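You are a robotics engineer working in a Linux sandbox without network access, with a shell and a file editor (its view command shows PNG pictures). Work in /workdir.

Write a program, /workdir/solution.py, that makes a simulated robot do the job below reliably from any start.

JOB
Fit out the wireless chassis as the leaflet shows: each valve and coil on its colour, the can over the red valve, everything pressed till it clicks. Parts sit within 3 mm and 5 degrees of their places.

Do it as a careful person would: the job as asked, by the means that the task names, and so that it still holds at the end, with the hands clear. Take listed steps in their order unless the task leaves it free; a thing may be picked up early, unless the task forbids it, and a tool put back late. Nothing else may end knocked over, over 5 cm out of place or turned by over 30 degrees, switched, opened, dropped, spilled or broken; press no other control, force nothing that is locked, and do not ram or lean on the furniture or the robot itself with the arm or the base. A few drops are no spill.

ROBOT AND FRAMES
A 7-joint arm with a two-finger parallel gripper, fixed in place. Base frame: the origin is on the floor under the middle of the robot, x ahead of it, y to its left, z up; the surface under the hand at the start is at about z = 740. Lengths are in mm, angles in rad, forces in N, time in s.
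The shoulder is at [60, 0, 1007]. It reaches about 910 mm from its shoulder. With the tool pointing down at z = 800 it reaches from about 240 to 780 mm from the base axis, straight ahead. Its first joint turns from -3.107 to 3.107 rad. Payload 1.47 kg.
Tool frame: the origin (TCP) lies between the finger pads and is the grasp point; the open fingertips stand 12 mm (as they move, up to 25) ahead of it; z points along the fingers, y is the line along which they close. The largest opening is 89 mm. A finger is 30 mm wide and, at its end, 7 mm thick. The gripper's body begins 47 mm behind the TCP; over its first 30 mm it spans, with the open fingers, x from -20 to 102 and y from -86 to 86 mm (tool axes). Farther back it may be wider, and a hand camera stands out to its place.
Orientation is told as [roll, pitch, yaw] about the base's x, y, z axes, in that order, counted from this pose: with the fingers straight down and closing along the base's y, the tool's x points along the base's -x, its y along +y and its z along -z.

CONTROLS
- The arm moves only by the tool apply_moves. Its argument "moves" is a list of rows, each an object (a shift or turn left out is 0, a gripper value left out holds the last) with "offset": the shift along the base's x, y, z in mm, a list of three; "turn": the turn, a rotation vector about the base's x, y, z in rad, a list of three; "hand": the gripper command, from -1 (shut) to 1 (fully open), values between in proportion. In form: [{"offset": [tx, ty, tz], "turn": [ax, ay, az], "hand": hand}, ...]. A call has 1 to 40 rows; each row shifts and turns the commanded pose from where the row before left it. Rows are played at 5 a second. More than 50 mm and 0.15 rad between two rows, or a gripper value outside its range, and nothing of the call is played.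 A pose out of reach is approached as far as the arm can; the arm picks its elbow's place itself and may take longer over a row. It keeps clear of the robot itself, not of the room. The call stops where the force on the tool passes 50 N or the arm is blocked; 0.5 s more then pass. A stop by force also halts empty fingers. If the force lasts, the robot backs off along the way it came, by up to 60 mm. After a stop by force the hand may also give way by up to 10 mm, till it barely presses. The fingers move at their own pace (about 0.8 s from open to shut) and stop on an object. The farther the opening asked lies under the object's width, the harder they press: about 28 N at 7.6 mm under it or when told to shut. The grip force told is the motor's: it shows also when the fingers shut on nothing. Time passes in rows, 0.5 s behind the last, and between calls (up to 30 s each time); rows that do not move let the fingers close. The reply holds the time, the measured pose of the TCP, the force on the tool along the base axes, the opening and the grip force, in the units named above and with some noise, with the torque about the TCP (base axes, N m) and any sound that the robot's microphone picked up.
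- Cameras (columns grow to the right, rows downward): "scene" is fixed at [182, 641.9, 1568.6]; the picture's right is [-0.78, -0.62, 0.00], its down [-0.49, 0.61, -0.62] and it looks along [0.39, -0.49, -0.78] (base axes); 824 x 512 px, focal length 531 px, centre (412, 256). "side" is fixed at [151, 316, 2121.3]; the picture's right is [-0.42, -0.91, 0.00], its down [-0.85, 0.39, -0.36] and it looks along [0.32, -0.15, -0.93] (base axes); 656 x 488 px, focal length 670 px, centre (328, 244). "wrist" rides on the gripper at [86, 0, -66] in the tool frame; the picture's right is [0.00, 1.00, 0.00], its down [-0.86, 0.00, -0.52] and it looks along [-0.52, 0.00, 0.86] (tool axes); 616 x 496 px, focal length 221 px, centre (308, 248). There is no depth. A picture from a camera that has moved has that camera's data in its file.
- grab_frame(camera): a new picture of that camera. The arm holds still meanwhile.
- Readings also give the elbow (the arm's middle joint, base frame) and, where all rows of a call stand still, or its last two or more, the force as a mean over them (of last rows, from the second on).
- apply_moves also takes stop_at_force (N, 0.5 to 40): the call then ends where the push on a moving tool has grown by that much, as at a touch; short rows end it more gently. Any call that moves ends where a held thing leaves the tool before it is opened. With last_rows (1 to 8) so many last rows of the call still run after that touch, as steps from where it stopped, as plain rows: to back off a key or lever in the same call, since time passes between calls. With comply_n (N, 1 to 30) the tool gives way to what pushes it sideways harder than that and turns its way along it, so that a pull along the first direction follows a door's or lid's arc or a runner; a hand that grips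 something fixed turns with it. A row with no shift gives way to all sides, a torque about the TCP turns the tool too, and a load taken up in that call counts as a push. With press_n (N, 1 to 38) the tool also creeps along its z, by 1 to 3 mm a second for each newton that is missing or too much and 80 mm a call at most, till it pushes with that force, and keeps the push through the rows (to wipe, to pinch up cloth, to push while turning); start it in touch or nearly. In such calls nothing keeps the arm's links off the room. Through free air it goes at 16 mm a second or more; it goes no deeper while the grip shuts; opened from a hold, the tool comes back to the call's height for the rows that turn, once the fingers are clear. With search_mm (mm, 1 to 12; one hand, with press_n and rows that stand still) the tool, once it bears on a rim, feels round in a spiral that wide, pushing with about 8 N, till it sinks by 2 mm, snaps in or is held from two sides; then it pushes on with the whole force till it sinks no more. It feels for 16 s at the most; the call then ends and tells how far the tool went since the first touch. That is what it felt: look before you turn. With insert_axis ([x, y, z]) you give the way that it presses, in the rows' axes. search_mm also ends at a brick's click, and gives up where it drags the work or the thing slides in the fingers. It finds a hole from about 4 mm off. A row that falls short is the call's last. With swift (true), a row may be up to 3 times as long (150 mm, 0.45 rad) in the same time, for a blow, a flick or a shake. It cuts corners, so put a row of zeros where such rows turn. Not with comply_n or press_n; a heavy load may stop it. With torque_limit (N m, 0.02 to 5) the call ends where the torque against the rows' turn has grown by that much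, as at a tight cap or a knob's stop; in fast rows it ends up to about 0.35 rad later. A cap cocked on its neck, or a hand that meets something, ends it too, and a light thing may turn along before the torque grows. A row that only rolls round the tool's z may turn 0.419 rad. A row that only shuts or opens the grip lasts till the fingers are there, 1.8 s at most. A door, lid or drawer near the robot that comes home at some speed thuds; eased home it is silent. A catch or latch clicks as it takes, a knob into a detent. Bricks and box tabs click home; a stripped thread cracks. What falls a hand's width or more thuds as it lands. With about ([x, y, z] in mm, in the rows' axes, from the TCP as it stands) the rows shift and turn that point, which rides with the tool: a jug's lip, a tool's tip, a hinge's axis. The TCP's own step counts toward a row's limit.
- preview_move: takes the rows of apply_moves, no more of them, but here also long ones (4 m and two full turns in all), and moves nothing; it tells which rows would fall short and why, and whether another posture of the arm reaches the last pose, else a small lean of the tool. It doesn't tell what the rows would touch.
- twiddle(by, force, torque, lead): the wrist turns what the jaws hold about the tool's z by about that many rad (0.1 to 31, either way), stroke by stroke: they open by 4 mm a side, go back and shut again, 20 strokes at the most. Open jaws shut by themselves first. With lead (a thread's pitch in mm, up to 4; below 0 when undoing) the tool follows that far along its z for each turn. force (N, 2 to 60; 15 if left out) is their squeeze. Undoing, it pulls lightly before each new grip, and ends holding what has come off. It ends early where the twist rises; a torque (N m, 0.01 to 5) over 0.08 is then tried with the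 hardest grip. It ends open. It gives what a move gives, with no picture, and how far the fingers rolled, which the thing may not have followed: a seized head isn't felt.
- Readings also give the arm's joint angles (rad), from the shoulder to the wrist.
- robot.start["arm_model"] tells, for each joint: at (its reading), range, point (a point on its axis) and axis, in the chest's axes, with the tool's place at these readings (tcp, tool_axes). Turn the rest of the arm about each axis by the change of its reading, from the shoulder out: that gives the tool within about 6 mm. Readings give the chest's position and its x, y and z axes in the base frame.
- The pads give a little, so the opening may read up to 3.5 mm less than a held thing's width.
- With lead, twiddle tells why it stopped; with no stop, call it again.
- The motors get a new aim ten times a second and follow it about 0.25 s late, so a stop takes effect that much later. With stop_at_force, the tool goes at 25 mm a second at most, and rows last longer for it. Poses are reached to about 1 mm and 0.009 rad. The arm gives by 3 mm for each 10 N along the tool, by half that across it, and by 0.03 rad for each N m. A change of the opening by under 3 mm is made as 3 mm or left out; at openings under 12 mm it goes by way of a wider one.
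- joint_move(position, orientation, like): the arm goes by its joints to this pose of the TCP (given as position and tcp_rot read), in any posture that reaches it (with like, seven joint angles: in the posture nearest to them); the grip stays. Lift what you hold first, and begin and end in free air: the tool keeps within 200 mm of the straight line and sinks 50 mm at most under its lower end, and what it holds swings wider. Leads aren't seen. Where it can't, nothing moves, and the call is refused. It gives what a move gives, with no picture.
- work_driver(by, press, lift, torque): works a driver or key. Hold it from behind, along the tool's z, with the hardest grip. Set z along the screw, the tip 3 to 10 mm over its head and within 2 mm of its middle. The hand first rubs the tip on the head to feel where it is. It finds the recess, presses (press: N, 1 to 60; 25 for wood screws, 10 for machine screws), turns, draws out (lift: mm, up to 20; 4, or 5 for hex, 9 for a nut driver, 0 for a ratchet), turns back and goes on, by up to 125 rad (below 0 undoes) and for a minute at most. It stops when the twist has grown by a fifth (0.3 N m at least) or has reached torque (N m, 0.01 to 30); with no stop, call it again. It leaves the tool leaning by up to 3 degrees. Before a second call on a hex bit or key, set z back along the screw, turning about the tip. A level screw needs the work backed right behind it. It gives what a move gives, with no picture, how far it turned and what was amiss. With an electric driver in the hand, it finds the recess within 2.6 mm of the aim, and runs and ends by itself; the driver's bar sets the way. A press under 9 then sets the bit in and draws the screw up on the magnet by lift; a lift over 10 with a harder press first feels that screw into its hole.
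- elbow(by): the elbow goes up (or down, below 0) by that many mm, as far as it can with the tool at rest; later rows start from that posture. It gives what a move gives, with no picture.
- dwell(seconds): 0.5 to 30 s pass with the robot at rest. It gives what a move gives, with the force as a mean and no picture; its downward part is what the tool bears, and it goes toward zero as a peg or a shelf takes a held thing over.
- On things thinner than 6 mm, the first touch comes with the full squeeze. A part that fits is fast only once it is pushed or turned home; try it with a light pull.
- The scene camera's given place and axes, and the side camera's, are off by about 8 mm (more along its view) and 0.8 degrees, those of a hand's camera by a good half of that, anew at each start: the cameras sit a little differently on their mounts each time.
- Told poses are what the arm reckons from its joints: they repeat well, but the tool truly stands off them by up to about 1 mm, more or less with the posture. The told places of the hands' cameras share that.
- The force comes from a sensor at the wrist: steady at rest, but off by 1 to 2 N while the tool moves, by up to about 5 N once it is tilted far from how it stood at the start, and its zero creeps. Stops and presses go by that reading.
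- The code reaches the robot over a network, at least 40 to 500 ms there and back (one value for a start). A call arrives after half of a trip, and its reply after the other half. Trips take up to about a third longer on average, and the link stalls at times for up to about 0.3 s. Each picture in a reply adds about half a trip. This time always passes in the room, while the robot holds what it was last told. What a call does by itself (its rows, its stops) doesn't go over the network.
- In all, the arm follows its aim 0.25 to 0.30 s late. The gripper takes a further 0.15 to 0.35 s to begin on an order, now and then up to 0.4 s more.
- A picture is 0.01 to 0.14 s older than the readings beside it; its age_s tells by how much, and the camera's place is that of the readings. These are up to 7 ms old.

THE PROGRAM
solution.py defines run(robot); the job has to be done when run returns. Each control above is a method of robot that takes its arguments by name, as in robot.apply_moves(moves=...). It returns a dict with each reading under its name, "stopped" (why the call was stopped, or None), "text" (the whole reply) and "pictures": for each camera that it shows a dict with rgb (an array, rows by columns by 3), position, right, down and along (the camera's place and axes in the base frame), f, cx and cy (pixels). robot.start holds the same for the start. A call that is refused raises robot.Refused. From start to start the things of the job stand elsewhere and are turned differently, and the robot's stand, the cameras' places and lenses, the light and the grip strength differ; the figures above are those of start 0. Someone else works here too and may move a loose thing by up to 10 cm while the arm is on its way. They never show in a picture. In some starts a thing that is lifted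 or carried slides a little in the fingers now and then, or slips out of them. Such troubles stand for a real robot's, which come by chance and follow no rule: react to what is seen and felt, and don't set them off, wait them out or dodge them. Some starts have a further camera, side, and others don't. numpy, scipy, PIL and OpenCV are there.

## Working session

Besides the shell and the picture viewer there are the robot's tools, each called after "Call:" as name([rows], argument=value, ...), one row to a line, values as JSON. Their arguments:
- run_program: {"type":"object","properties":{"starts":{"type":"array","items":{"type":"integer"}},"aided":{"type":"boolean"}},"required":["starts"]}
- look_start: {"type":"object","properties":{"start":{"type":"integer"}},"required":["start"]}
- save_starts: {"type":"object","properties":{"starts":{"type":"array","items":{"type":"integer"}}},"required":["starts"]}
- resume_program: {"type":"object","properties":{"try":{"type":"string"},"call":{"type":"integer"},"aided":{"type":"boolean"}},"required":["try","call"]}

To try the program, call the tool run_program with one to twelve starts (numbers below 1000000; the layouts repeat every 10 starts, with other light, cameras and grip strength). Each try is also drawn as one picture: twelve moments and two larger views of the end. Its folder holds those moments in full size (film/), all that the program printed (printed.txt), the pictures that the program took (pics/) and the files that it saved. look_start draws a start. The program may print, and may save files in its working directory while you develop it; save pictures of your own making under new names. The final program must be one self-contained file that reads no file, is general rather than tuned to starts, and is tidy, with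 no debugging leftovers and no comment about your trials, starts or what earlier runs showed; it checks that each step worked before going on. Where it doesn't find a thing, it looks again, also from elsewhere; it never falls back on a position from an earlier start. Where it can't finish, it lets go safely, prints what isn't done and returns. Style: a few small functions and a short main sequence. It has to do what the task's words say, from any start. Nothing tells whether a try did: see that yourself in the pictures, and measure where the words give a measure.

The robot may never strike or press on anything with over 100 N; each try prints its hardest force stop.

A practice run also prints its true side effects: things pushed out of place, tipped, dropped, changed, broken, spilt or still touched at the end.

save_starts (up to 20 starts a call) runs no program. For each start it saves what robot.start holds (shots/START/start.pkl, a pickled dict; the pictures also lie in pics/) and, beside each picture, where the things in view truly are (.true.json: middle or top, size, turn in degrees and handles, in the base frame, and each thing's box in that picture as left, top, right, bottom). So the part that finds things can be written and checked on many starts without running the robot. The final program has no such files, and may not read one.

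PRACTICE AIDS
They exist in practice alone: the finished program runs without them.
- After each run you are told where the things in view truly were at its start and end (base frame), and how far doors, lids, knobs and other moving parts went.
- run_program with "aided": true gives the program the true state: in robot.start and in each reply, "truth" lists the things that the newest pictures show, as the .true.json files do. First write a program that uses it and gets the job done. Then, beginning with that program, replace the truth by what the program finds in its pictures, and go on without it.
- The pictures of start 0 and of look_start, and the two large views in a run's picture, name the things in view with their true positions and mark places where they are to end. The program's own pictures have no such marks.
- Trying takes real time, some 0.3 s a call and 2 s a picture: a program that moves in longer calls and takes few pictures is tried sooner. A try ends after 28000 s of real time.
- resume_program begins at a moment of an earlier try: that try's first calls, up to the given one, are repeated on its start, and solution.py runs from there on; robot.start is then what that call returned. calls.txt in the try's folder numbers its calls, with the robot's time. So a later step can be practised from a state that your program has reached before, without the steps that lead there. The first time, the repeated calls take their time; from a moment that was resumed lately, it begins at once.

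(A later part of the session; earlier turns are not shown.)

```bash
cd /workdir; cat src/d_vision.py src/e_find.py
```

```text
# ---------------------------------------------------------------- vision

def hand_solids(opening):
    """Fingers, links and body of the gripper, in the tool frame."""
    tip, w = finger_tip(opening), opening / 2
    solids = [Block((-24, -90, -120), (23, 90, -47), "black")]
    for s in (-1, 1):
        solids += [Block((-16, s * w, tip - 40), (16, s * (w + 9), tip + 1), "black"),
                   Block((-17, s * (w - 1), -50), (17, s * (w + 44), tip - 34), "black")]
    return solids


def finger_tip(opening):
    """How far the fingertips stand ahead of the TCP."""
    return np.sqrt(55 ** 2 - (opening / 2 - 9) ** 2) - 30


class Camera:
    """The hand camera: its told place in the tool frame, its true offset from that, its colours."""

    def __init__(self, picture, p, R):
        self.p, self.R = R.T @ (picture["position"] - p), R.T @ told_axes(picture)
        self.error = np.zeros(6)
        self.likelihood = self.bench = None


def told_axes(picture):
    return Rotation.from_matrix(np.column_stack([picture[k] for k in ("right", "down", "along")])).as_matrix()


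class View:
    """One picture of the hand camera, and what the known things should look like in it."""

    def __init__(self, picture, camera, opening):
        self.camera, self.f, self.centre = camera, picture["f"], np.array([picture["cx"], picture["cy"]]) - 0.5
        self.told = np.array(picture["position"], float), told_axes(picture)
        self.rgb = cv2.GaussianBlur(picture["rgb"].astype(np.float32), (0, 0), 0.7)
        self.code = colour_code(self.rgb)
        self.size = np.array(self.code.shape[::-1])
        self.hand = Thing("hand", hand_solids(opening), 500.0)
        self.hand.R = self.told[1] @ camera.R.T
        self.hand.p = self.told[0] - self.hand.R @ camera.p

    def pose(self, error=None):
        error = self.camera.error if error is None else error
        return self.told[0] + self.told[1] @ error[:3], self.told[1] @ turn(error[3:])

    def project(self, points, error=None):
        eye, axes = self.pose(error)
        local = (points - eye) @ axes
        depth = local[..., 2].clip(5)
        return local[..., :2] / depth[..., None] * self.f + self.centre, depth

    def rays(self, pixels):
        flat = (pixels - self.centre) / self.f
        return flat @ self.pose()[1].T[:2] + self.pose()[1][:, 2]

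    def clear(self):
        """Starts the expected picture with the bare bench and the hand."""
        eye = self.pose()[0]
        self.ray = self.rays(grid(*map(np.arange, self.size)).reshape(*self.size, 2).swapaxes(0, 1)).astype(np.float32)
        self.depth = (TABLE_Z - eye[2]) / self.ray[..., 2].clip(None, -1e-3)
        ground = eye[:2] + self.depth[..., None] * self.ray[..., :2]
        on_bench = ((ground > self.camera.bench[0]) & (ground < self.camera.bench[1])).all(-1)
        self.paint = np.where(on_bench, PAINT["bench"], HIDDEN).astype(np.int8)
        self.owned = np.zeros(self.paint.shape, bool)
        self.draw(self.hand)
        self.paint[self.owned] = HIDDEN
        return self

    def draw(self, thing):
        """Adds a thing to the expected picture; owned then marks its pixels."""
        self.owned = np.zeros(self.paint.shape, bool)
        eye = thing.local(self.pose()[0])
        for solid in thing.solids:
            corners = self.project(thing.world(solid.middle + grid(*[(-1, 1)] * 3) * solid.half))[0]
            (u0, v0), (u1, v1) = np.array([corners.min(0) - 1, corners.max(0) + 2]).clip(0, self.size).astype(int)
            box = np.s_[v0:v1, u0:u1]
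            with np.errstate(all="ignore"):
                for depth, paint in solid.hit(eye, self.ray[box] @ thing.R):
                    nearer = (depth > 0) & (depth < self.depth[box])
                    self.depth[box][nearer], self.paint[box][nearer] = depth[nearer], paint
                    self.owned[box] |= nearer
        return self

    def expect(self, things):
        self.clear()
        for thing in things:
            self.draw(thing)
        return self

    def showing(self, thing):
        other = copy.copy(self)
        other.depth, other.paint = self.depth.copy(), self.paint.copy()
        return other.draw(thing)

    def gain(self, paint, v, u):
        """How much better these paints explain these pixels than the expected picture does."""
        table, code, expected = self.camera.likelihood, self.code[v, u], self.paint[v, u]
        return (table[paint, code] - table[expected, code]) * (expected != HIDDEN)


def bench_bounds(views):
    """The corners of the bench's top, as far as the pictures show it."""
    xs, ys = np.arange(0, 1300, 10.0), np.arange(-1000, 1000, 10.0)
    green = np.zeros(len(xs) * len(ys), bool)
    for view in views:
        u, v = view.project(grid(xs, ys, [TABLE_Z]))[0].round().astype(int).T
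        inside = (u >= 0) & (u < view.size[0]) & (v >= 0) & (v < view.size[1] / 2 + 30)
        green[inside] |= view.camera.likelihood[:, view.code[v[inside], u[inside]]].argmax(0) == PAINT["bench"]
    green = cv2.morphologyEx(green.reshape(len(xs), -1).astype(np.uint8), cv2.MORPH_OPEN, np.ones((7, 7)))
    xs, ys = xs[green.sum(1) > 20], ys[green.sum(0) > 20]
    return np.array([[xs.min() + 10, ys.min() + 10], [xs.max() - 10, ys.max() - 10]])


def evidence(views, skin, p, R):
    """The gain, weighted by area, for each of many poses of a surface."""
    points, normals, areas, paints = skin
    points, normals = p[:, None] + points @ R.swapaxes(1, 2), normals @ R.swapaxes(1, 2)
    total = np.zeros(len(p))
    for view in views:
        pixel, depth = view.project(points)
        inside = ((pixel > 0) & (pixel < view.size - 1)).all(-1)
        if inside.any():
            u, v = np.moveaxis(np.where(inside[..., None], pixel + 0.5, 0).astype(int), -1, 0)
            facing = np.einsum("ijk,ijk->ij", normals, view.pose()[0] - points).clip(0) / (depth + 1)
            seen = inside & (depth < view.depth[v, u] + 8)
            total += (areas * facing.clip(0, 1) * seen * view.gain(paints, v, u)).sum(1)
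    return total


def likely_places(views, places, paint, radius, count):
    """Those of the places where a level patch of this paint explains the pictures best."""
    points = np.vstack([np.zeros(3), about(Z, np.arange(6) * PI / 3) @ X * radius])
    patch = points, np.tile(Z, (7, 1)), np.ones(7), np.full(7, paint)
    score = evidence(views, patch, places, np.eye(3)[None])
    return places[np.argsort(-score)[:count]]


def climb(views, thing, shift, swing, rounds=7):
    """Improves a pose by random steps that shrink; returns the thing and its evidence."""
    rng = np.random.default_rng(0)
    for k in range(rounds):
        steps = rng.normal(size=(60, 6)) * np.r_[shift, swing] * 0.75 ** k * rng.random((60, 1))
        steps[0] = 0
        p, R = thing.p + steps[:, :3], turn(steps[:, 3:]) @ thing.R
        score = evidence(views, thing.skin, p, R)
        thing = thing.at(p[score.argmax()], R[score.argmax()])
    return thing, score.max()


def edges(view, thing, reach):
    """Pairs the thing's expected edges with the picture's: model points, normals, found pixels, number sought."""
    shown = view.showing(thing)
    tag = shown.paint + 32 * shown.owned.astype(np.int8)
    pairs = []
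    for step in ((0, 1), (1, 0)):
        first = np.argwhere((tag != np.roll(tag, np.negative(step), (0, 1)))[8:-8, 8:-8]) + 8
        pairs.append(np.stack([first, first + step], 1))
    pairs = np.concatenate(pairs)
    a, b = tuple(pairs[:, 0].T), tuple(pairs[:, 1].T)
    swap = np.where(shown.owned[a] & shown.owned[b], shown.depth[a] > shown.depth[b], shown.owned[b])
    pairs[swap] = pairs[swap, ::-1]
    a, b = tuple(pairs[:, 0].T), tuple(pairs[:, 1].T)
    keep = (shown.owned[a] & (shown.paint[b] != HIDDEN) & (shown.paint[a] != shown.paint[b])
            & (shown.depth[a] < shown.depth[b] + 6))
    pairs = pairs[keep][::1 + keep.sum() // 900]
    if not len(pairs):
        return np.zeros((0, 3)), np.zeros((0, 2)), np.zeros((0, 2)), 0
    a, b = tuple(pairs[:, 0].T), tuple(pairs[:, 1].T)
    pixel = pairs.mean(1)[:, ::-1]

    around = grid(*[np.arange(-3, 4)] * 2)
    around = around[np.hypot(*around.T) < 3.3]
    near = [tag[tuple(np.moveaxis(pairs[:, k, None] + around, -1, 0))] for k in (0, 1)]
    normal = unit(sum((n == tag[b][:, None]) * 1.0 - (n == tag[a][:, None]) for n in near) @ around)[:, ::-1]
    wide = [tag[tuple(np.round(pixel + s * normal).astype(int).T[::-1])] == tag[side] for s, side in ((-1.8, a), (1.8, b))]

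    offsets = np.arange(-reach - 2, reach + 2.1, 0.5)
    line = (pixel[:, None] + offsets[:, None] * normal[:, None]).astype(np.float32)
    rgb = cv2.remap(view.rgb, line[..., 0], line[..., 1], cv2.INTER_LINEAR, borderMode=cv2.BORDER_REPLICATE)
    code, table = colour_code(rgb), view.camera.likelihood
    inner = 1 / (1 + np.exp(table[shown.paint[b][:, None], code] - table[shown.paint[a][:, None], code]))
    slope = np.linalg.norm(rgb[:, 2:] - rgb[:, :-2], axis=-1)
    before, here, after = slope[:, 2:-4], slope[:, 3:-3], slope[:, 4:-2]
    agree = inner[:, :-8] * (1 - inner[:, 8:])
    score = (here >= before) * (here > after) * np.sqrt(here) * agree / (1 + (offsets[4:-4] / reach) ** 2)
    best = np.arange(len(score)), score.argmax(1)
    bend = (2 * here - before - after)[best].clip(1e-6)
    offset = offsets[4:-4][best[1]] + 0.25 * (after - before)[best] / bend
    good = wide[0] & wide[1] & (score[best] > 0.25)
    points = view.pose()[0] + view.rays(pixel) * shown.depth[a][:, None]
    return thing.local(points[good]), normal[good], (pixel + offset[:, None] * normal)[good], (wide[0] & wide[1]).sum()


def fit(views, thing, spread, reaches=(5, 3, 2), frame=np.eye(3), camera_spread=None):
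    """Moves the thing, and optionally the camera, till expected and seen edges agree.

    spread holds how far the thing may plausibly be off, as shifts and turns along the frame's axes.
    """
    camera, start = views[0].camera, thing
    scale = np.r_[spread, np.zeros(6) if camera_spread is None else camera_spread]
    free, x, error = scale > 0, np.zeros(12), camera.error.copy()

    def state(values):
        x[free] = values * scale[free]
        return start.at(start.p + frame @ x[:3], turn(frame @ x[3:6]) @ start.R), error + x[6:]

    def misfit(values, found):
        moved, shifted = state(values)
        return np.concatenate([((view.project(moved.world(points), shifted)[0] - pixel) * normal).sum(1)
                               for view, (points, normal, pixel, _) in zip(views, found)])

    values = np.zeros(free.sum())
    for reach in reaches:
        found = [edges(view, thing, reach) for view in views]
        for _ in range(4):
            r = misfit(values, found)
            J = np.column_stack([(misfit(values + 1e-3 * e, found) - r) / 1e-3 for e in np.eye(len(values))])
            weight = 0.25 / (1 + (r / (0.25 * reach)) ** 2)
            values = values - np.linalg.solve(J.T @ (J * weight[:, None]) + np.eye(len(values)),
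                                              J.T @ (r * weight) + values)
        thing, camera.error = state(values)
        if camera_spread is not None:
            for view in views:
                view.clear()
    thing.agreed, thing.sought = int((np.abs(misfit(values, found)) < 0.8).sum()), sum(f[3] for f in found)
    return thing


def quality(views, thing):
    """The summed gain and the number of the pixels that the thing covers."""
    total = count = 0
    for view in views:
        shown = view.showing(thing)
        v, u = np.nonzero(shown.owned & (view.paint != HIDDEN))
        total, count = total + view.gain(shown.paint[v, u], v, u).sum(), count + len(v)
    return total, count


def find_fixture(views, thing, area, yaws):
    """Finds a big thing that stands on the bench within this area."""
    (x0, y0), (x1, y1) = area
    block = thing.solids[0]
    places = grid(np.arange(x0, x1, 20.0), np.arange(y0, y1, 20.0), [TABLE_Z + min(2 * block.half[2], DECK)])
    places = likely_places(views, places, block.paint, 0.8 * block.half[1], 40) * [1, 1, 0] + Z * TABLE_Z
    p, R = np.repeat(places, len(yaws), 0), np.tile(about(Z, yaws), (len(places), 1, 1))
    best = np.argsort(-evidence(views, thing.skin, p, R))[:6]
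    tries = [climb(views, thing.at(p[k], R[k]), (15, 15, 0), (0, 0, 0.12), 10) for k in best]
    return max(tries, key=lambda t: t[1])[0]


def floor_at(points, fixtures):
    """Height of what a part would rest on at these places."""
    height = np.full(len(points), TABLE_Z)
    for thing in fixtures:
        block = thing.solids[0]
        over = (np.abs(thing.local(points) - block.middle)[:, :2] < block.half[:2]).all(1)
        if thing.name in ("chassis", "rack"):
            height[over] = thing.p[2] + 2 * block.half[2] + 4
    return height


def guesses(views, part, places, fixtures):
    """The best few poses of a part, standing or lying, at any of these places."""
    places = np.column_stack([places, np.zeros(len(places))])
    places[:, 2] = floor_at(places, fixtures) + part.radius
    places = likely_places(views, places, part.paint, 0.6 * part.radius, 70)
    lying = about(Z, np.arange(20) * PI / 10) @ about(Y, PI / 2)
    attitudes = np.concatenate([[np.eye(3), about(X, PI)], lying])
    p, R = np.repeat(places, len(attitudes), 0), np.tile(attitudes, (len(places), 1, 1))
    p[:, 2] += np.abs(R[:, 2, 2]) * (part.length / 2 - part.radius)
    score = evidence(views, part.skin, p, R)
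    found = []
    for _ in range(4):
        k = score.argmax()
        found.append(climb(views, part.at(p[k], R[k]), (6, 6, 4), (0.15, 0.15, 0.15)))
        score[(np.linalg.norm(p - p[k], axis=1) < 25) & (R[:, :, 2] @ R[k, :, 2] > 0.6)] = -np.inf
    return sorted(found, key=lambda f: -f[1])


def flipped(part):
    return part.at(part.p, part.R @ about(X, PI))


def rated(views, part):
    part.total, part.pixels = quality(views, part)
    return part


def settle(views, part):
    """Fits a roughly placed part to the pictures' edges; one that seems to stand is tried plumb as well."""
    part = rated(views, fit(views, part, (4, 4, 4, 0.1, 0.1, 0.1)))
    if abs(part.R[2, 2]) < 0.8:
        return part
    top = part.world(Z * np.sign(part.R[2, 2]) * part.length / 2)
    on_bench = abs(top[2] - part.length - TABLE_Z) < 6
    middle = [*top[:2], TABLE_Z + part.length / 2 if on_bench else top[2] - part.length / 2]
    plumb = part.at(middle, about(X, PI * (part.R[2, 2] < 0)))
    plumb = rated(views, fit(views, plumb, (4, 4, 0.1 if on_bench else 4, 0, 0, 0)))
    return plumb if plumb.total > (0.8 if on_bench else 0.97) * part.total else part


def bore_on_top(views, knob):
    """Whether the faces of a knob show that it is the other way round: only its foot has a dark middle."""
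    face = grid(*[np.arange(-9.0, 10.0)] * 2, [0])
    radius, vote = np.linalg.norm(face, axis=1), 0.0
    for view, side in itertools.product(views, (-1, 1)):
        points = knob.world(face + side * knob.length / 2 * Z)
        pixel, depth = view.project(points)
        u, v = pixel.round().astype(int).clip(0, view.size - 1).T
        facing = side * knob.R[:, 2] @ unit(view.pose()[0] - points.mean(0))
        if facing > 0.25 and (depth < view.depth[v, u] + 8).all():
            grey = view.rgb[v, u].sum(-1) + 1
            shade = grey[radius < 5].min() / np.median(grey[(radius > 5.5) & (radius < 9)])
            note("     shade", side, round(facing, 2), round(shade, 2))  #dbg
            vote += side * facing * (0.82 - shade)
    return vote > 0


def find_part(views, part, places, fixtures):
    """The pose that explains the pictures best."""
    rough = guesses(views, part, places, fixtures)
    tries = [guess for guess, score in rough[:2] if score >= 0.7 * rough[0][1]] or [rough[0][0]]
    tries = [settle(views, guess) for guess in [part] + tries]
    best = max(tries, key=lambda t: t.total)
    other = settle(views, flipped(best))
    note("     flip", part.name, "%.2f" % ((best.total - other.total) / max(best.pixels, 1)), best.agreed, other.agreed)  #dbg
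    best = max(best, other, key=lambda t: t.total)
    return settle(views, flipped(best)) if "knob" in part.name and bore_on_top(views, best) else best


def find_all(views, parts, places, fixtures):
    """Places the parts one by one, the most evident first, so that no two claim the same pixels."""
    found, rough = {}, {part.name: guesses(views, part, places, fixtures)[0] for part in parts}
    while rough:
        guess, score = rough.pop(max(rough, key=lambda name: rough[name][1]))
        if evidence(views, guess.skin, guess.p[None], guess.R[None])[0] < score - 0.1 * abs(score):
            rough[guess.name] = guesses(views, guess, places, fixtures)[0]
            continue
        found[guess.name] = find_part(views, guess, around(guess.p, 20), fixtures)
        for view in views:
            view.draw(found[guess.name])
    return found


def around(p, reach, step=6.0):
    return grid(*[np.arange(-reach, reach + 1, step)] * 2) + p[:2]
```

```bash
cd /workdir; cat src/f_arm.py src/g_cell.py
```

```text
# ---------------------------------------------------------------- arm

class Arm:
    """Kinematics for many postures at once."""

    def __init__(self, start):
        model, chest, origin = start["arm_model"], np.array(start["chest axes"]).T, start["chest position"]
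        self.at = np.array(model["at"])
        self.low, self.high = np.array(model["range"]).T + [[0.15], [-0.15]]
        self.high[5] = 2.2
        self.points, self.axes = np.array(model["point"]) @ chest.T + origin, unit(np.array(model["axis"]) @ chest.T)
        self.p = chest @ model["tcp"] + origin
        self.R = Rotation.from_matrix(chest @ np.array(model["tool_axes"]).T).as_matrix()

    def forward(self, q):
        """Tool positions and axes, and the joints' points and axes."""
        R, shift, points, axes = np.eye(3)[None], np.zeros((len(q), 3)), [], []
        for point, axis, angle in zip(self.points, self.axes, (q - self.at).T):
            points.append(R @ point + shift)
            R = R @ about(axis, angle)
            axes.append(R @ axis)
            shift = points[-1] - R @ point
        return R @ self.p + shift, R @ self.R, np.stack(points, 1), np.stack(axes, 1)

    def offset(self, p):
        return (p - self.points[0])[..., :2]

    def radius(self, p):
        return np.linalg.norm(self.offset(p), axis=-1)

    def bearing(self, p):
        return np.arctan2(*self.offset(p).T[::-1])

    def inverse(self, p, R, q=None):
        """Elbow-up postures for these poses, and whether they reach them."""
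        if q is None:
            q = np.tile([0, 0.3, 0, 1.6, 0, 1.2, 0.0], (len(p), 1))
            q[:, 0] = self.bearing(p)
            rest = self.forward(q)[1].swapaxes(1, 2) @ R
            q[:, 6] = np.arctan2(rest[:, 1, 0] - rest[:, 0, 1], rest[:, 0, 0] + rest[:, 1, 1])
        for k in range(24):
            tcp, axes, points, hinges = self.forward(q)
            error = np.hstack([(p - tcp) / 300, Rotation.from_matrix(R @ axes.swapaxes(1, 2)).as_rotvec()])
            Jt = np.concatenate([np.cross(hinges, tcp[:, None] - points) / 300, hinges], 2)
            J, pull = Jt.swapaxes(1, 2), -0.5 * q * np.eye(7)[2] * (k < 18)
            step = pull + rotate(Jt @ np.linalg.inv(J @ Jt + 1e-3 * np.eye(6)), error - rotate(J, pull))
            q = np.clip(q + step / (np.abs(step).max(1, keepdims=True) / 0.4).clip(1), self.low, self.high)
        return q, (np.linalg.norm(error, axis=1) < 0.003) & (q[:, 3] > 0.45)

    def balls(self, q):
        """Centres and radii of balls that cover the wrist, forearm and elbow."""
        points, axes = self.forward(q)[2:]
        forearm = points[:, 4, None] - axes[:, 4, None] * np.arange(0, 350, 68)[:, None]
        return np.concatenate([forearm, points[:, 3, None]], 1), np.array([58, 52, 50, 50, 55, 60, 70])


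def strain(q):
    """A cost for postures that fold the elbow far or bring the hand's roll near its end."""
    return 8 * (q[..., 3] - 2.7).clip(0) + 2 * (np.abs(q[..., 6]) - 2.4).clip(0)


def finger_balls(opening):
    """Rows of (x, y, z, radius) in the tool frame that cover the fingers and their links."""
    tip, w = finger_tip(opening), opening / 2
    one = [(x, w + 3.5, tip - z, 4) for x in (-11.8, -4, 4, 11.8) for z in (3.2, 12, 22, 33)]
    one += [(0, w + y, tip - z, r) for y, z, r in ((7, 16, 8), (7, 28, 8), (8, 39, 11), (15, 49, 14), (28, 60, 13), (38, 72, 13))]
    return np.vstack([one, np.multiply(one, [1, -1, 1, 1])])


BODY_BALLS = np.array([(x, y, -54, 8) for x in (-14, 5, 23) for y in (-44, -22, 0, 22, 44)]
                      + [(4, y, -76, 29) for y in (-26, 0, 26)]
                      + [(0, y, z, r) for y in (-17, 17) for z, r in ((-105, 36), (-140, 39))]
                      + [(0, 0, z, 46) for z in (-170, -215, -260)] + [(-42, 0, -99, 28), (58, 0, -104, 14)], float)


def part_balls(part):
    reach = max(part.length / 2 - part.radius, 0)
    centres = part.world(np.outer(np.linspace(-reach, reach, 5), Z))
    return np.column_stack([centres, np.full(5, part.radius * 1.25)])


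def place_balls(balls, p, R):
    return p[:, None] + balls[:, :3] @ R.swapaxes(1, 2), balls[:, 3]


def gaps(centres, radii, things):
    """For each row of balls, the least gap to the things."""
    gap = np.full(len(centres), np.inf)
    for thing in things:
        size = max(np.linalg.norm(np.abs(s.middle) + s.half) for s in thing.solids)
        near = np.linalg.norm(centres - thing.p, axis=-1) - radii < size + 45
        apart = np.full(near.shape, np.inf)
        apart[near] = thing.distance(centres[near])
        gap = np.minimum(gap, (apart - radii).min(1))
    return gap


class Setback(Exception):
    """A step did not work out, and has to be begun again from a fresh look."""


class Cell:
    """The robot, and what is known of the things round it."""

    def __init__(self, robot):
        self.robot, self.arm, self.heard = robot, Arm(robot.start), ""
        self.read(robot.start)
        self.camera = Camera(robot.start["pictures"]["wrist"], self.p, self.R)
        self.fixtures, self.parts, self.seated, self.doubted = {}, {}, set(), set()
        self.held, self.misjudged, self.surveyed = None, np.zeros(3), False

    def read(self, reply):
        self.p, self.R = np.array(reply["position"], float), Rotation.from_euler("xyz", reply["tcp_rot"]).as_matrix() @ TOOL_DOWN
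        self.q, self.opening = np.array(reply["joint angles"], float), reply["grip_width"]
        self.force, self.stopped = np.array(reply["wrist_force"], float), reply["stopped"]
        self.heard += str(reply.get("heard", ""))
        extra = {k: v for k, v in reply.items() if k not in KNOWN_KEYS and not k.startswith("stopped")}  #dbg
        if extra or self.stopped: note("   reply", (self.stopped or "").split(";")[0].replace("the force on the tool changed by as much as was asked", "touch"), extra or "")  #dbg
        self.truth = reply.get("truth")  #dbg
        self.reply = reply  #dbg

    def things(self, but=None):
        return [t for t in (*self.fixtures.values(), *self.parts.values()) if t.name != but]

    def in_sight(self, but=None):
        held = [] if self.held is None or self.held.name == but else [in_base(self.held, self.p, self.R)]
        return self.things(but) + held

    def loose(self):
        return [part for part in self.parts.values() if part.name not in self.seated]

    def lens(self):
        """The hand camera's true place and axes in the tool frame."""
        camera = self.camera
        return camera.p + camera.R @ camera.error[:3], camera.R @ turn(camera.error[3:])

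    def body_balls(self):
        eye, axes = self.lens()
        return np.vstack([BODY_BALLS, [*(eye - 13 * axes[:, 2]), 22]])

    def hand_balls(self, opening):
        return np.vstack([finger_balls(opening), self.body_balls()])

    def room(self, centres, radii, but=None):
        """For each row of balls, the gap to the things and the bench's sides, and that to its top."""
        gap = gaps(centres, radii, self.things(but))
        if self.camera.bench is not None:
            (_, right), (_, left) = self.camera.bench
            gap = np.minimum(gap, (np.minimum(centres[..., 1] - right, left - centres[..., 1]) + 40 - radii).min(1))
        return gap, (centres[..., 2] - radii).min(1) - TABLE_Z

    def photo(self):
        reply = self.robot.grab_frame(camera="wrist")
        self.truth = reply.get("truth")  #dbg
        view = View(reply["pictures"]["wrist"], self.camera, self.opening)
        self.shots = view.index = getattr(self, "shots", 0) + 1; view.opening = self.opening  #dbg
        return view

    def call(self, control, **arguments):
        try:
            self.read(control(**arguments))
        except self.robot.Refused as refusal:
            note("   refused", self.q, arguments if "moves" not in arguments else "", refusal)  #dbg
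            return False
        self.check_hold()
        return True

    def play(self, rows, **options):
        if not self.call(self.robot.apply_moves, moves=rows, **options):
            raise Setback("a move was refused")

    def check_hold(self):
        if self.held is not None and (self.opening < 0.5 * self.held.width or "left the tool" in str(self.stopped)):
            note("   slip at", self.p.round(), self.opening)  #dbg
            name, self.held = self.held.name, None
            raise Setback(f"the {name} slipped out of the fingers")

    def follow(self, places, axes, step, **options):
        """Moves the tool through these poses along straight lines, by at most a step in a row."""
        rows, p0, R0 = [], self.p, self.R
        for p, R in zip(places, axes):
            shift, spin = p - p0, Rotation.from_matrix(R @ R0.T).as_rotvec()
            n = int(np.ceil(max(np.linalg.norm(shift) / step, np.linalg.norm(spin) / 0.12, 1)))
            rows += [{"offset": (shift / n).tolist(), "turn": (spin / n).tolist()}] * n
            p0, R0 = p, R
        for k in range(0, len(rows), 40):
            self.play(rows[k:k + 40], **options)
            if self.stopped:
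                break

    def slide(self, p, R=None, step=20.0, **options):
        self.follow([p], [self.R if R is None else R], step, **options)

    def set_opening(self, opening):
        self.play([{"hand": float(np.clip(opening / 44.3 - 1, -1, 1))}, {}])

    def clearance(self, p, R):
        """The gap between the hand with its load and the things, and its height over the bench."""
        balls = self.hand_balls(self.opening)
        return self.room(*place_balls(balls if self.held is None else np.vstack([balls, part_balls(self.held)]), p, R))

    def clear_way(self, start, end):
        """Whether a move by the joints stays near the straight line and clear of everything."""
        share = np.linspace(0, 1, 4 + int(np.abs(end - start).max() / 0.04))
        q = start + share[:, None] * (end - start)
        p, R = self.arm.forward(q)[:2]
        off_line = np.linalg.norm(p[:, None] - np.linspace(p[0], p[-1], 30), axis=-1).min(1)
        gap = np.min([*self.clearance(p, R), *self.room(*self.arm.balls(q))], 0)
        from_ends = np.minimum(share, 1 - share) * np.abs(end - start).max()
        return ((gap > np.minimum(35, 2 + 100 * from_ends))[1:-1].all()
                and off_line.max() < 185 and p[:, 2].min() > min(p[0, 2], p[-1, 2]) - 45)

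    def route(self, goal):
        """Postures that lead to the goal without touching anything, or None."""
        ends = np.array([self.q, goal])
        p, R = self.arm.forward(ends)[:2]
        ways = [[goal]]
        for rise in (70, 140, 240):
            inward = np.c_[unit(self.arm.offset(p)), [0, 0]] * (self.arm.radius(p)[:, None] > 600) * rise / 2
            (first, last), reached = self.arm.inverse(p + rise * Z - inward, R, ends)
            ways += [[first, goal]] * int(reached[0]) + [[last, goal]] * int(reached[1])
            ways += [[first, last, goal], [first, (first + last) / 2, last, goal]] * int(reached.all())
        first, last = (np.r_[q[0], -0.2, 0, 1.9, 0, 1.2, q[6]] for q in ends)
        ways += [[first, goal], [last, goal], [first, last, goal], [first, (first + last) / 2, last, goal]]
        return next((way for way in ways if all(map(self.clear_way, [self.q] + way, way))), None)

    def low_path(self, goal):
        """Tool poses that lead straight to a posture, no higher than need be; or None."""
        load = np.zeros(3) if self.held is None else self.held.p
        ends, axes = self.arm.forward(np.array([self.q, goal]))[:2]
        n = 3 + int(max(np.linalg.norm(ends[1] - ends[0]) / 15, np.abs(goal - self.q).max() / 0.09))
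        q = np.linspace(self.q, goal, n)
        R = self.arm.forward(q)[1]
        p = np.linspace(*(ends + axes @ load), n) - R @ load
        sink = self.clearance(p, R)[1] - 10
        p[:, 2] -= sink.clip(None, 0) if self.held is None else sink
        needed = p[:, 2].copy()
        for lift in range(0, 250, 8):
            needed = np.where(self.clearance(p + lift * Z, R)[0] < 14, p[:, 2] + lift + 8, needed)
        needed[[0, -1]] = np.maximum(needed[[0, -1]], ends[:, 2])
        apart = np.abs(np.subtract.outer(np.arange(n), np.arange(n)))
        p[:, 2] = (needed - 12 * (apart - 1).clip(0)).max(1)
        q, reached = self.arm.inverse(p, R, q)
        if reached.all() and np.abs(np.diff(q, axis=0)).max() < 0.5 and np.min(self.room(*self.arm.balls(q))) > 10:
            note("   low path", n, "top", (self.clearance(p, R)[1].max()).round())  #dbg
            return [*p, ends[1]], [*R, axes[1]]

    def go_straight(self, goal):
        path = self.low_path(goal)
        if path is None:
            return False
        self.follow(*path, step=20.0)
        if self.stopped or np.linalg.norm(self.p - path[0][-1]) > 5: note("   straight fell short", self.p.round(), path[0][-1].round(), self.q)  #dbg
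        if self.stopped:
            raise Setback("the arm was stopped on its way")
        return np.linalg.norm(self.p - path[0][-1]) < 5

    def go_by_joints(self, goal):
        way = self.route(goal)
        if way is None or self.held: note("   route", way and len(way), self.q)  #dbg
        for q in way or []:
            p, R = (a[0] for a in self.arm.forward(q[None])[:2])
            angles = Rotation.from_matrix(R @ TOOL_DOWN).as_euler("xyz")
            if not self.call(self.robot.joint_move, position=p.tolist(), orientation=angles.tolist(), like=q.tolist()):
                return False
            if np.linalg.norm(self.p - p) > 8:
                raise Setback("the arm was stopped on its way")
        return way is not None

    def travel(self, goals):
        """Goes to the first of these postures that it finds a way to, low and slowly if a part is held.

        Returns the posture's number, or None.
        """
        ways = (self.go_by_joints, self.go_straight) if self.held is None else (self.go_straight, self.go_by_joints)
        for stuck in (False, True) if len(goals) else ():
            if stuck:
                self.slide(self.p + 40 * Z * (self.p[2] < TABLE_Z + 250), step=5.0, stop_at_force=5)
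            if abs(self.q[2]) > 0.3:
                before = self.q, self.p  #dbg
                self.call(self.robot.elbow, by=200)
                note("   elbow", before[0].round(2), self.q.round(2), (self.p - before[1]).round(1))  #dbg
            for way, k in itertools.product(ways, range(len(goals))):
                if way(goals[k]):
                    return k
        return None
```

```bash
cd /workdir; cat src/h_look.py src/i_plan.py
```

```text
# ---------------------------------------------------------------- looking

def aimed(cell, target, distance, yaw, lean):
    """Tool poses that have the target well in the hand camera's picture; yaw 0 puts the camera outward."""
    R = about(Z, cell.arm.bearing(target) + PI + yaw) @ about(Y, lean) @ TOOL_DOWN
    eye, axes = cell.lens()
    sight = R @ axes @ about(X, 0.3) @ Z
    return target - np.asarray(distance)[..., None] * sight - R @ eye, R, sight


def shoot(cell, target, distance, yaw, lean):
    """One picture from just this direction, as a list that is empty if the arm can't get there."""
    p, R, _ = aimed(cell, target, distance, yaw, lean)
    q, reached = cell.arm.inverse(p[None], R[None])
    return [cell.photo()] if cell.travel(q[reached]) is not None else []


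def sweep(cell, yaw=0.0):
    """Pictures of the whole bench."""
    views = []
    stops = [(430, -0.75), (680, -0.5), (680, 0.05), (680, 0.6), (430, 0.8), (430, 0.0)]
    for radius, bearing in stops:
        target = cell.arm.points[0] * [1, 1, 0] + about(Z, bearing) @ X * radius + Z * TABLE_Z
        views += shoot(cell, target, 400.0, yaw, 0.3)
    for y in (440.0, -440.0):
        views += shoot(cell, np.array([880.0, y, TABLE_Z]), 470.0, 0.0, 0.95)
    return views


def close_views(cell, part):
    """Two pictures of a part from well differing, unobstructed directions that show its ends."""
    distances, yaws, leans = grid([195.0, 255.0], np.radians(np.arange(-150, 151, 30)), np.arange(-0.5, 1.0, 0.2)).T
    p, R, sight = aimed(cell, part.p, distances, yaws, leans)
    q, usable = cell.arm.inverse(p, R)
    usable &= np.min([*cell.clearance(p, R), *cell.room(*cell.arm.balls(q))], 0) > 25
    line = part.p - sight[:, None] * np.arange(25, 160, 15)[:, None]
    cost = distances / 25 + 3 * (gaps(line, 12.0, cell.things(part.name)) < 0) + 6 * (sight[:, 2] + 0.8).clip(0)
    cost += 6 * (0.5 - np.abs(sight @ part.R[:, 2])).clip(0) + strain(q)
    views = []
    for _ in range(2):
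        order = [k for k in np.argsort(cost + 0.7 * np.abs(q - cell.q).max(1)) if usable[k]][:10]
        reached = cell.travel(q[order])
        if reached is not None:
            views.append(cell.photo())
            cost += 40 * (sight @ sight[order[reached]] - 0.72).clip(0)
    if not views:
        raise Setback(f"the arm found no way to look at the {part.name}")
    return views


def place_chassis(cell, chassis):
    cell.fixtures["chassis"] = chassis
    for name in cell.seated:
        cell.parts[name] = cell.parts[name].at(seat_pose(cell, name)[0], np.eye(3))


def calibrate(cell, views):
    """Finds the chassis, and with it where the hand camera truly sits."""
    for view in views:
        view.clear()
    chassis = find_fixture(views, CHASSIS, ((300, -400), (780, 400)), np.arange(36) * PI / 18)
    place_chassis(cell, chassis)
    close = []
    for yaw, lean in ((0, 0.2), (1.5, -0.15), (1.5, 0.65), (2.7, 0.2), (-1.5, 0.65), (-1.5, -0.15)):
        close += shoot(cell, chassis.world(Z * DECK), 260.0, yaw, lean)
    views = views + [view.clear() for view in close]
    chassis = fit(views, chassis, (20, 20, 1, 0, 0, 0.1), (14, 10, 7, 5, 3, 2, 2), camera_spread=(10, 10, 10, 0.02, 0.02, 0.02))
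    note("calibrated", cell.camera.error.round(3), chassis.p.round(1), chassis.agreed, len(views))  #dbg
    if len(close) < 4 or chassis.agreed < (250 - 12 * len(cell.seated)) * len(views):
        raise Setback("the chassis was not made out")
    place_chassis(cell, chassis)


def find_fixtures(cell, views):
    wanted = ((LEAFLET, ((780, -400), (1060, 400)), np.radians(np.arange(-130, -49, 10))),
              (SPEAKER, ((800, -750), (1060, 750)), np.radians(np.arange(-130, -49, 10))),
              (RACK, ((300, -600), (850, 600)), np.radians(np.arange(0, 180, 10))))
    for thing, area, yaws in wanted:
        for view in views:
            view.expect(cell.things(thing.name))
        found = find_fixture(views, thing, area, yaws)
        cell.fixtures[thing.name] = LEAFLET_ROOM.at(found.p, found.R) if thing is LEAFLET else found


def find_missing(cell, views):
    """Searches the whole bench for the parts whose places aren't known."""
    for view in views:
        view.expect(cell.things())
    (x0, y0), (x1, y1) = cell.camera.bench
    places = grid(np.arange(x0 + 10, min(x1, 960), 8.0), np.arange(y0 + 10, y1 - 10, 8.0))
    found = find_all(views, [part for part in PARTS if part.name not in cell.parts], places, list(cell.fixtures.values()))
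    cell.parts.update({name: part for name, part in found.items() if convincing(part)})
    for part in found.values(): report(cell, "survey", part); dump(cell, "survey", views, part)  #dbg


def convincing(part):
    return part.total > part.pixels > 150 and part.agreed > (0.28 if part.paint == PAINT["glass"] else 0.36) * part.sought


def absent(part):
    return part.total < -0.5 * part.pixels


def survey(cell):
    """Calibrates the camera and finds everything."""
    cell.set_opening(89)
    views = sweep(cell)
    if len(views) < 5:
        raise Setback("the arm found no way to look over the bench")
    cell.camera.likelihood = likelihoods(bench_colour(views[:6]))
    cell.colour = bench_colour(views[:6])  #dbg
    cell.camera.bench = bench_bounds(views)
    for view in views:
        view.clear()
    find_fixtures(cell, views)
    calibrate(cell, views)
    find_fixtures(cell, views)
    note("fixtures", cell.camera.bench.ravel(), [(t.name, *map(int, t.p[:2]), int(np.degrees(np.arctan2(t.R[1, 0], t.R[0, 0])))) for t in cell.fixtures.values()])  #dbg
    cell.parts = {name: cell.parts[name] for name in cell.seated}
    find_missing(cell, views)
    cell.surveyed = True


def moved_parts(cell, views):
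    """The loose parts that should show in these pictures but don't."""
    for view in views:
        view.expect([thing for thing in cell.in_sight() if thing not in cell.loose()])
    near = [part for part in cell.loose() if min(np.linalg.norm(part.p - view.told[0]) for view in views) < 400]
    marks = {part.name: quality(views, part) for part in near}
    if any(p > 300 and t < 1.0 * p for t, p in marks.values()): note("   near", {n: (round(float(t / p), 1), p) for n, (t, p) in marks.items() if p > 300 and t < 1.0 * p})  #dbg
    return {name for name, (total, pixels) in marks.items() if pixels > 300 and total < 0.5 * pixels}


def refind(cell, views, name):
    """Finds a part near where it was; returns how far it is from there, or inf."""
    last = cell.parts[name]
    for view in views:
        view.expect(cell.in_sight(name))
    for reach in (24, 130):
        part = find_part(views, last, around(last.p, reach), list(cell.fixtures.values()))
        report(cell, f"look{reach}", part); dump(cell, "look", views, part)  #dbg
        if convincing(part):
            cell.parts[name] = part
            return np.linalg.norm(part.p - last.p)
    return np.inf


def inspect(cell, name):
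    """Looks closely at a part till two looks agree; forgets its place if they don't."""
    for _ in range(3):
        views = close_views(cell, cell.parts[name])
        cell.doubted |= moved_parts(cell, views)
        shift = refind(cell, views, name)
        if shift < 20:
            return
        if shift == np.inf:
            break
    del cell.parts[name]


def locate(cell, name):
    """Takes a close look at a part and at those in doubt, and searches the bench for any that are missing."""
    cell.set_opening(89)
    for yaw in (0.0, 0.9, -0.9):
        cell.doubted.add(name)
        checked = set()
        while unchecked := sorted((cell.doubted - checked) & set(cell.parts), key=name.__eq__):
            checked.add(unchecked[0])
            inspect(cell, unchecked[0])
        cell.doubted.clear()
        part = cell.parts.get(name)
        if len(cell.parts) < len(PARTS):
            find_missing(cell, sweep(cell, yaw))
        if part is not None:
            return part
    raise Setback(f"the {name} is not to be seen")


def check_surroundings(cell, view):
    """Makes sure that none of the loose parts in this picture has turned up in another place."""
    suspects = moved_parts(cell, [view])
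    cell.doubted |= suspects
    for name in suspects:
        if 10 < refind(cell, [view], name) < np.inf:
            raise Setback(f"the {name} has moved")

# ---------------------------------------------------------------- planning

BACK_OFF, HOVER = 65.0, 14.0
STAND_SLANTS = np.radians([-45, -40, -35, -30, -15, 0, 20, 35, 42, 50, 54, 58, 62, 66, 70])
LAY_SLANTS = np.radians(np.r_[-150, -140, -130:-117:4, -110:-20:10, 60:151:10])


def seat_pose(cell, name):
    """Where a part's middle is to end, and how far it goes over or into its fitting."""
    part = next(part for part in PARTS if part.name == name)
    floor, depth = {"knob": (1.4, 9.5), "coil": (1.2, 16.8), "valve": (1.4, 8.2), "can": (0.8, 9.7)}[name.split()[-1]]
    where = SEATS["red valve" if name == "can" else name]
    return cell.fixtures["chassis"].world([*where, DECK + floor + part.length / 2]), depth


def hand_heights(cell, width, p, R):
    """The lowest z of the fingers, as they close on this width, and of the rest of the hand."""
    groups = np.vstack([finger_balls(width), finger_balls(min(width + 20, 89))]), cell.body_balls()
    return np.array([(place_balls(balls, p, R)[0][..., 2] - balls[:, 3]).min(1) for balls in groups])


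def hand_room(cell, name, width, spare, p, R):
    """The hand's least gap to the other things, as it comes in open and closes."""
    opened = cell.hand_balls(min(width + spare, 89))
    balls = np.vstack([finger_balls(width)] + [opened - [0, 0, back, 0] for back in (0, 20, 42, BACK_OFF)])
    return cell.room(*place_balls(balls, p, R), name)[0]


def side_grips(cell, part, slants, standing):
    """Ways to hold a part by its sides: tool places and axes in the part's frame, and their merits.

    A slant of 0 holds it from its top; above 0 the part's top leans toward the camera.
    The hand has to stay above the bench when the part is set down, standing or lying.
    """
    low, high, width = part.waist
    stations = np.arange(low - 8, high + 13, 4.0 if part.length > 25 else 1.5)
    slant, station, bite = grid(slants, stations, (-2, 0, 2, 4, 6, 8, 10, 13, 16)).T
    R = about(Y, slant) @ TOOL_DOWN
    p = (station - part.length / 2)[:, None] * Z - R[:, :, 2] * (finger_tip(width) - bite)[:, None]
    axis = np.outer(np.linspace(low, high, 41) - part.length / 2, Z)
    local = (axis - p[:, None]) @ R
    inside = np.minimum(15 - np.abs(local[..., 0]), 18 - np.abs(local[..., 2] - finger_tip(width) + 18))
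    contact = (inside > 1).mean(1) * (high - low)
    off_middle = np.abs((inside > 1) @ axis[:, 2]) / (inside > 1).sum(1).clip(1)
    palm = part.at(np.zeros(3), np.eye(3)).distance(place_balls(BODY_BALLS, p, R)[0]) - BODY_BALLS[:, 3]
    keep = (contact >= min(11, 0.4 * part.length)) & (palm.min(1) > 8) & (inside.max(1) > 4.5)
    merit = contact.clip(0, 24) / 8 + inside.max(1).clip(0, 11) / 3 - off_middle / 20
    down = about(Y, 0 * slant if standing else -np.sign(slant) * PI / 2)
    fingers, body = hand_heights(cell, width, rotate(down, p), down @ R) + (part.length / 2 if standing else part.radius)
    keep &= (fingers > 3 - part.fall) & (body > 8)
    merit += body.clip(None, 20) / 10 + fingers.clip(None, 3) / 2
    return p[keep], R[keep], merit[keep]


def side_grasps(cell, part, slants, standing):
    """The same in the base frame, from all round a standing part or from above a lying one."""
    p, R, merit = side_grips(cell, part, slants, standing)
    rolls = np.arange(24) * PI / 12
    if abs(part.R[2, 2]) < 0.7:
        rolls = np.arctan2(*part.R[2, 1::-1]) + grid((0, PI), (-0.35, -0.18, 0, 0.18, 0.35)).sum(1)
    g, k = grid(np.arange(len(p)), np.arange(len(rolls))).T
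    rolls = about(Z, rolls)[k]
    return part.world(rotate(rolls, p[g])), part.R @ rolls @ R[g], merit[g], part.waist[2]


def end_grasps(part):
    """Grasps that close on the two ends of a part."""
    side, roll, bite = grid((-PI / 2, PI / 2), np.arange(36) * PI / 18, (2, 5, 8, 11)).T
    R = part.R @ about(Z, roll) @ about(X, side)
    return part.p - R[:, :, 2] * (finger_tip(part.length) - bite)[:, None], R, bite / 3, part.length


def reachable(cell, p, R):
    """Postures a little before these poses, and whether the arm can go in and up again from there."""
    q, fine = cell.arm.inverse(p, R)
    lifted = cell.arm.inverse(p + 50 * Z, R, q)[1]
    before, backed = cell.arm.inverse(p - BACK_OFF * R[:, :, 2], R, q)
    return before, fine & lifted & backed & (np.min(cell.room(*cell.arm.balls(q)), 0) > 15)


def pick_options(cell, part, grasps):
    """Those of the grasps that are feasible, best first."""
    p, R, merit, width = grasps
    fingers, body = hand_heights(cell, width, p, R) - TABLE_Z
    merit = merit + fingers.clip(None, 4) / 2 + body.clip(None, 20) / 10 - 4 * np.abs(R[:, 2, 1])
    alike = {}
    for i in np.argsort(-merit):
        if R[i, 2, 2] < -0.3 and fingers[i] > 1.5 and body[i] > 8:
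            alike.setdefault(tuple(R[i].round(2).flat), []).append(i)
    alike = list(alike.values())
    if not alike:
        return []
    in_reach = cell.arm.inverse(*(a[[group[0] for group in alike]] for a in (p, R)))[1]
    keep = np.array([i for group, fine in zip(alike, in_reach) if fine for i in group[:3] + group[3::5]], int)
    options = []
    for spare, penalty in ((18, 0.0), (9, 1.0)) if len(keep) else ():
        gap = hand_room(cell, part.name, width, spare, p[keep], R[keep])
        score = merit[keep] + gap.clip(None, 10) / 4 - penalty
        best = [i for i in np.argsort(-score) if gap[i] > 1][:300]
        if best:
            q, fine = reachable(cell, p[keep[best]], R[keep[best]])
            options += [dict(p=p[keep[i]], R=R[keep[i]], q=posture, width=width, spare=spare, score=score[i] - strain(posture))
                        for i, posture, good in zip(best, q, fine) if good]
    return sorted(options, key=lambda option: -option["score"])


def in_tool(part, p, R, width):
    """The part as it would be held: its pose in the tool frame, and the width between the pads."""
    held = part.at(R.T @ (part.p - p), R.T @ part.R)
    held.width = width
    return held


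def in_base(held, p, R):
    return held.at(p + R @ held.p, R @ held.R)


def carrying(held, middles, yaws, upright=True):
    """Tool poses that have a held part standing, or lying under the hand, at these places."""
    axis, back = held.R[:, 2], -Z - 0.01 * X
    side = unit(np.cross(axis, back))
    R = about(Z, yaws) @ about(Y, 0.0 if upright else -PI / 2) @ np.array([np.cross(side, axis), side, axis])
    return middles - R @ held.p, R


def drop_options(cell, held, upright, near, q, slack=0.0):
    """Feasible poses to set a held part down on a clear spot, standing or lying, best first."""
    (x0, y0), (x1, y1) = cell.camera.bench
    spots = grid(np.arange(x0 + 90, 760, 30.0), np.arange(y0 + 110, y1 - 110, 30.0), [TABLE_Z + 10])
    spots = spots[(cell.arm.radius(spots) > 340) & (cell.arm.radius(spots) < 640)]
    free = np.min([thing.distance(spots) for thing in cell.things(held.name)], 0) - held.length / 2 * (not upright)
    merit = free.clip(None, 110) / 25 - np.linalg.norm((spots - near)[:, :2], axis=1) / 120 - np.abs(cell.arm.radius(spots) - 500) / 150
    spots[:, 2] = TABLE_Z + (held.length / 2 if upright else held.radius)
    spot, yaw = grid(np.argsort(-np.where(free > 45, merit, -np.inf))[:60], np.arange(12)).T
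    p, R = carrying(held, spots[spot], yaw * PI / 6, upright)
    gap = hand_room(cell, held.name, held.width, 30, p, R)
    fingers, body = hand_heights(cell, held.width, p, R) - TABLE_Z
    score = merit[spot] + gap.clip(None, 40) / 15
    if not upright:
        score -= 2.5 * np.abs(((R @ held.R[:, 2])[:, :2] * unit(cell.arm.offset(p))).sum(1))
    keep = np.nonzero((gap > 14) & (fingers > 2 - slack - held.fall) & (body > 7 - slack) & (free[spot] > 45))[0]
    keep = keep[np.argsort(-score[keep])][:250]
    if not len(keep):
        return []
    fine = reachable(cell, p[keep], R[keep])[1]
    above, reached = cell.arm.inverse(p[keep] + 18 * Z, R[keep])
    score = score[keep] - 0.4 * np.abs(above - q).max(1) - 0.5 * np.abs(above[:, 4]) - strain(above)
    return [dict(p=p[keep[i]], R=R[keep[i]], q=above[i]) for i in np.argsort(-score) if fine[i] and reached[i]]


def seat_options(cell, held, q):
    """Feasible poses that have a held part on its seat, best first."""
    middle, depth = seat_pose(cell, held.name)
    p, R = carrying(held, middle, np.arange(36) * PI / 18)
    gap = hand_room(cell, held.name, held.width, 10, p, R)
    above, reached = cell.arm.inverse(p + (depth + HOVER + (70 if held.name == "can" else 0)) * Z, R)
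    score = gap.clip(None, 12) / 3 - 0.3 * np.abs(above - q).max(1) - strain(above)
    fine = reached & reachable(cell, p, R)[1] & (gap > 1)
    return [dict(p=p[i], R=R[i], q=above[i], gap=gap[i]) for i in np.argsort(-score) if fine[i]]


def plan(cell, part, goals=("seat", "stand", "lay")):
    """Grasps for the next step with a part, and which of the goals they serve; none if it is boxed in."""
    upright = part.R[2, 2] > 0.9
    ways = [("seat", lambda: side_grasps(cell, part, [0.0], True))] * int(upright)
    ways += [("stand", lambda: side_grasps(cell, part, STAND_SLANTS, True)),
             ("lay", lambda: side_grasps(cell, part, LAY_SLANTS, False))]
    ways += [("lay", lambda: end_grasps(part))] * int(part.length < 76)
    for goal, grasps in ways:
        options, verdicts = [], {}
        for option in pick_options(cell, part, grasps()) if goal in goals else ():
            held = in_tool(part, option["p"], option["R"], option["width"])
            key = tuple(np.r_[held.p, held.R[:, 2]].round(1))
            if key not in verdicts and len(verdicts) < 10:
                verdicts[key] = bool(seat_options(cell, held, option["q"]) if goal == "seat" else
                                     drop_options(cell, held, goal == "stand", part.p, option["q"]))
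            if verdicts.get(key):
                options.append(option)
            if len(options) == 4:
                break
        if options:
            return options, goal
    return [], None


def resting_places(cell, held, upright, near, q):
    """Poses to set a held part down; first comes one from which it can be taken a step further."""
    options = drop_options(cell, held, upright, near, q, 5.0)
    goals = ("seat",) if upright else ("stand",)
    handy = (option for option in options[:45:3] if plan(cell, in_base(held, option["p"], option["R"]), goals)[0])
    return [*itertools.islice(handy, 1), *options]
```

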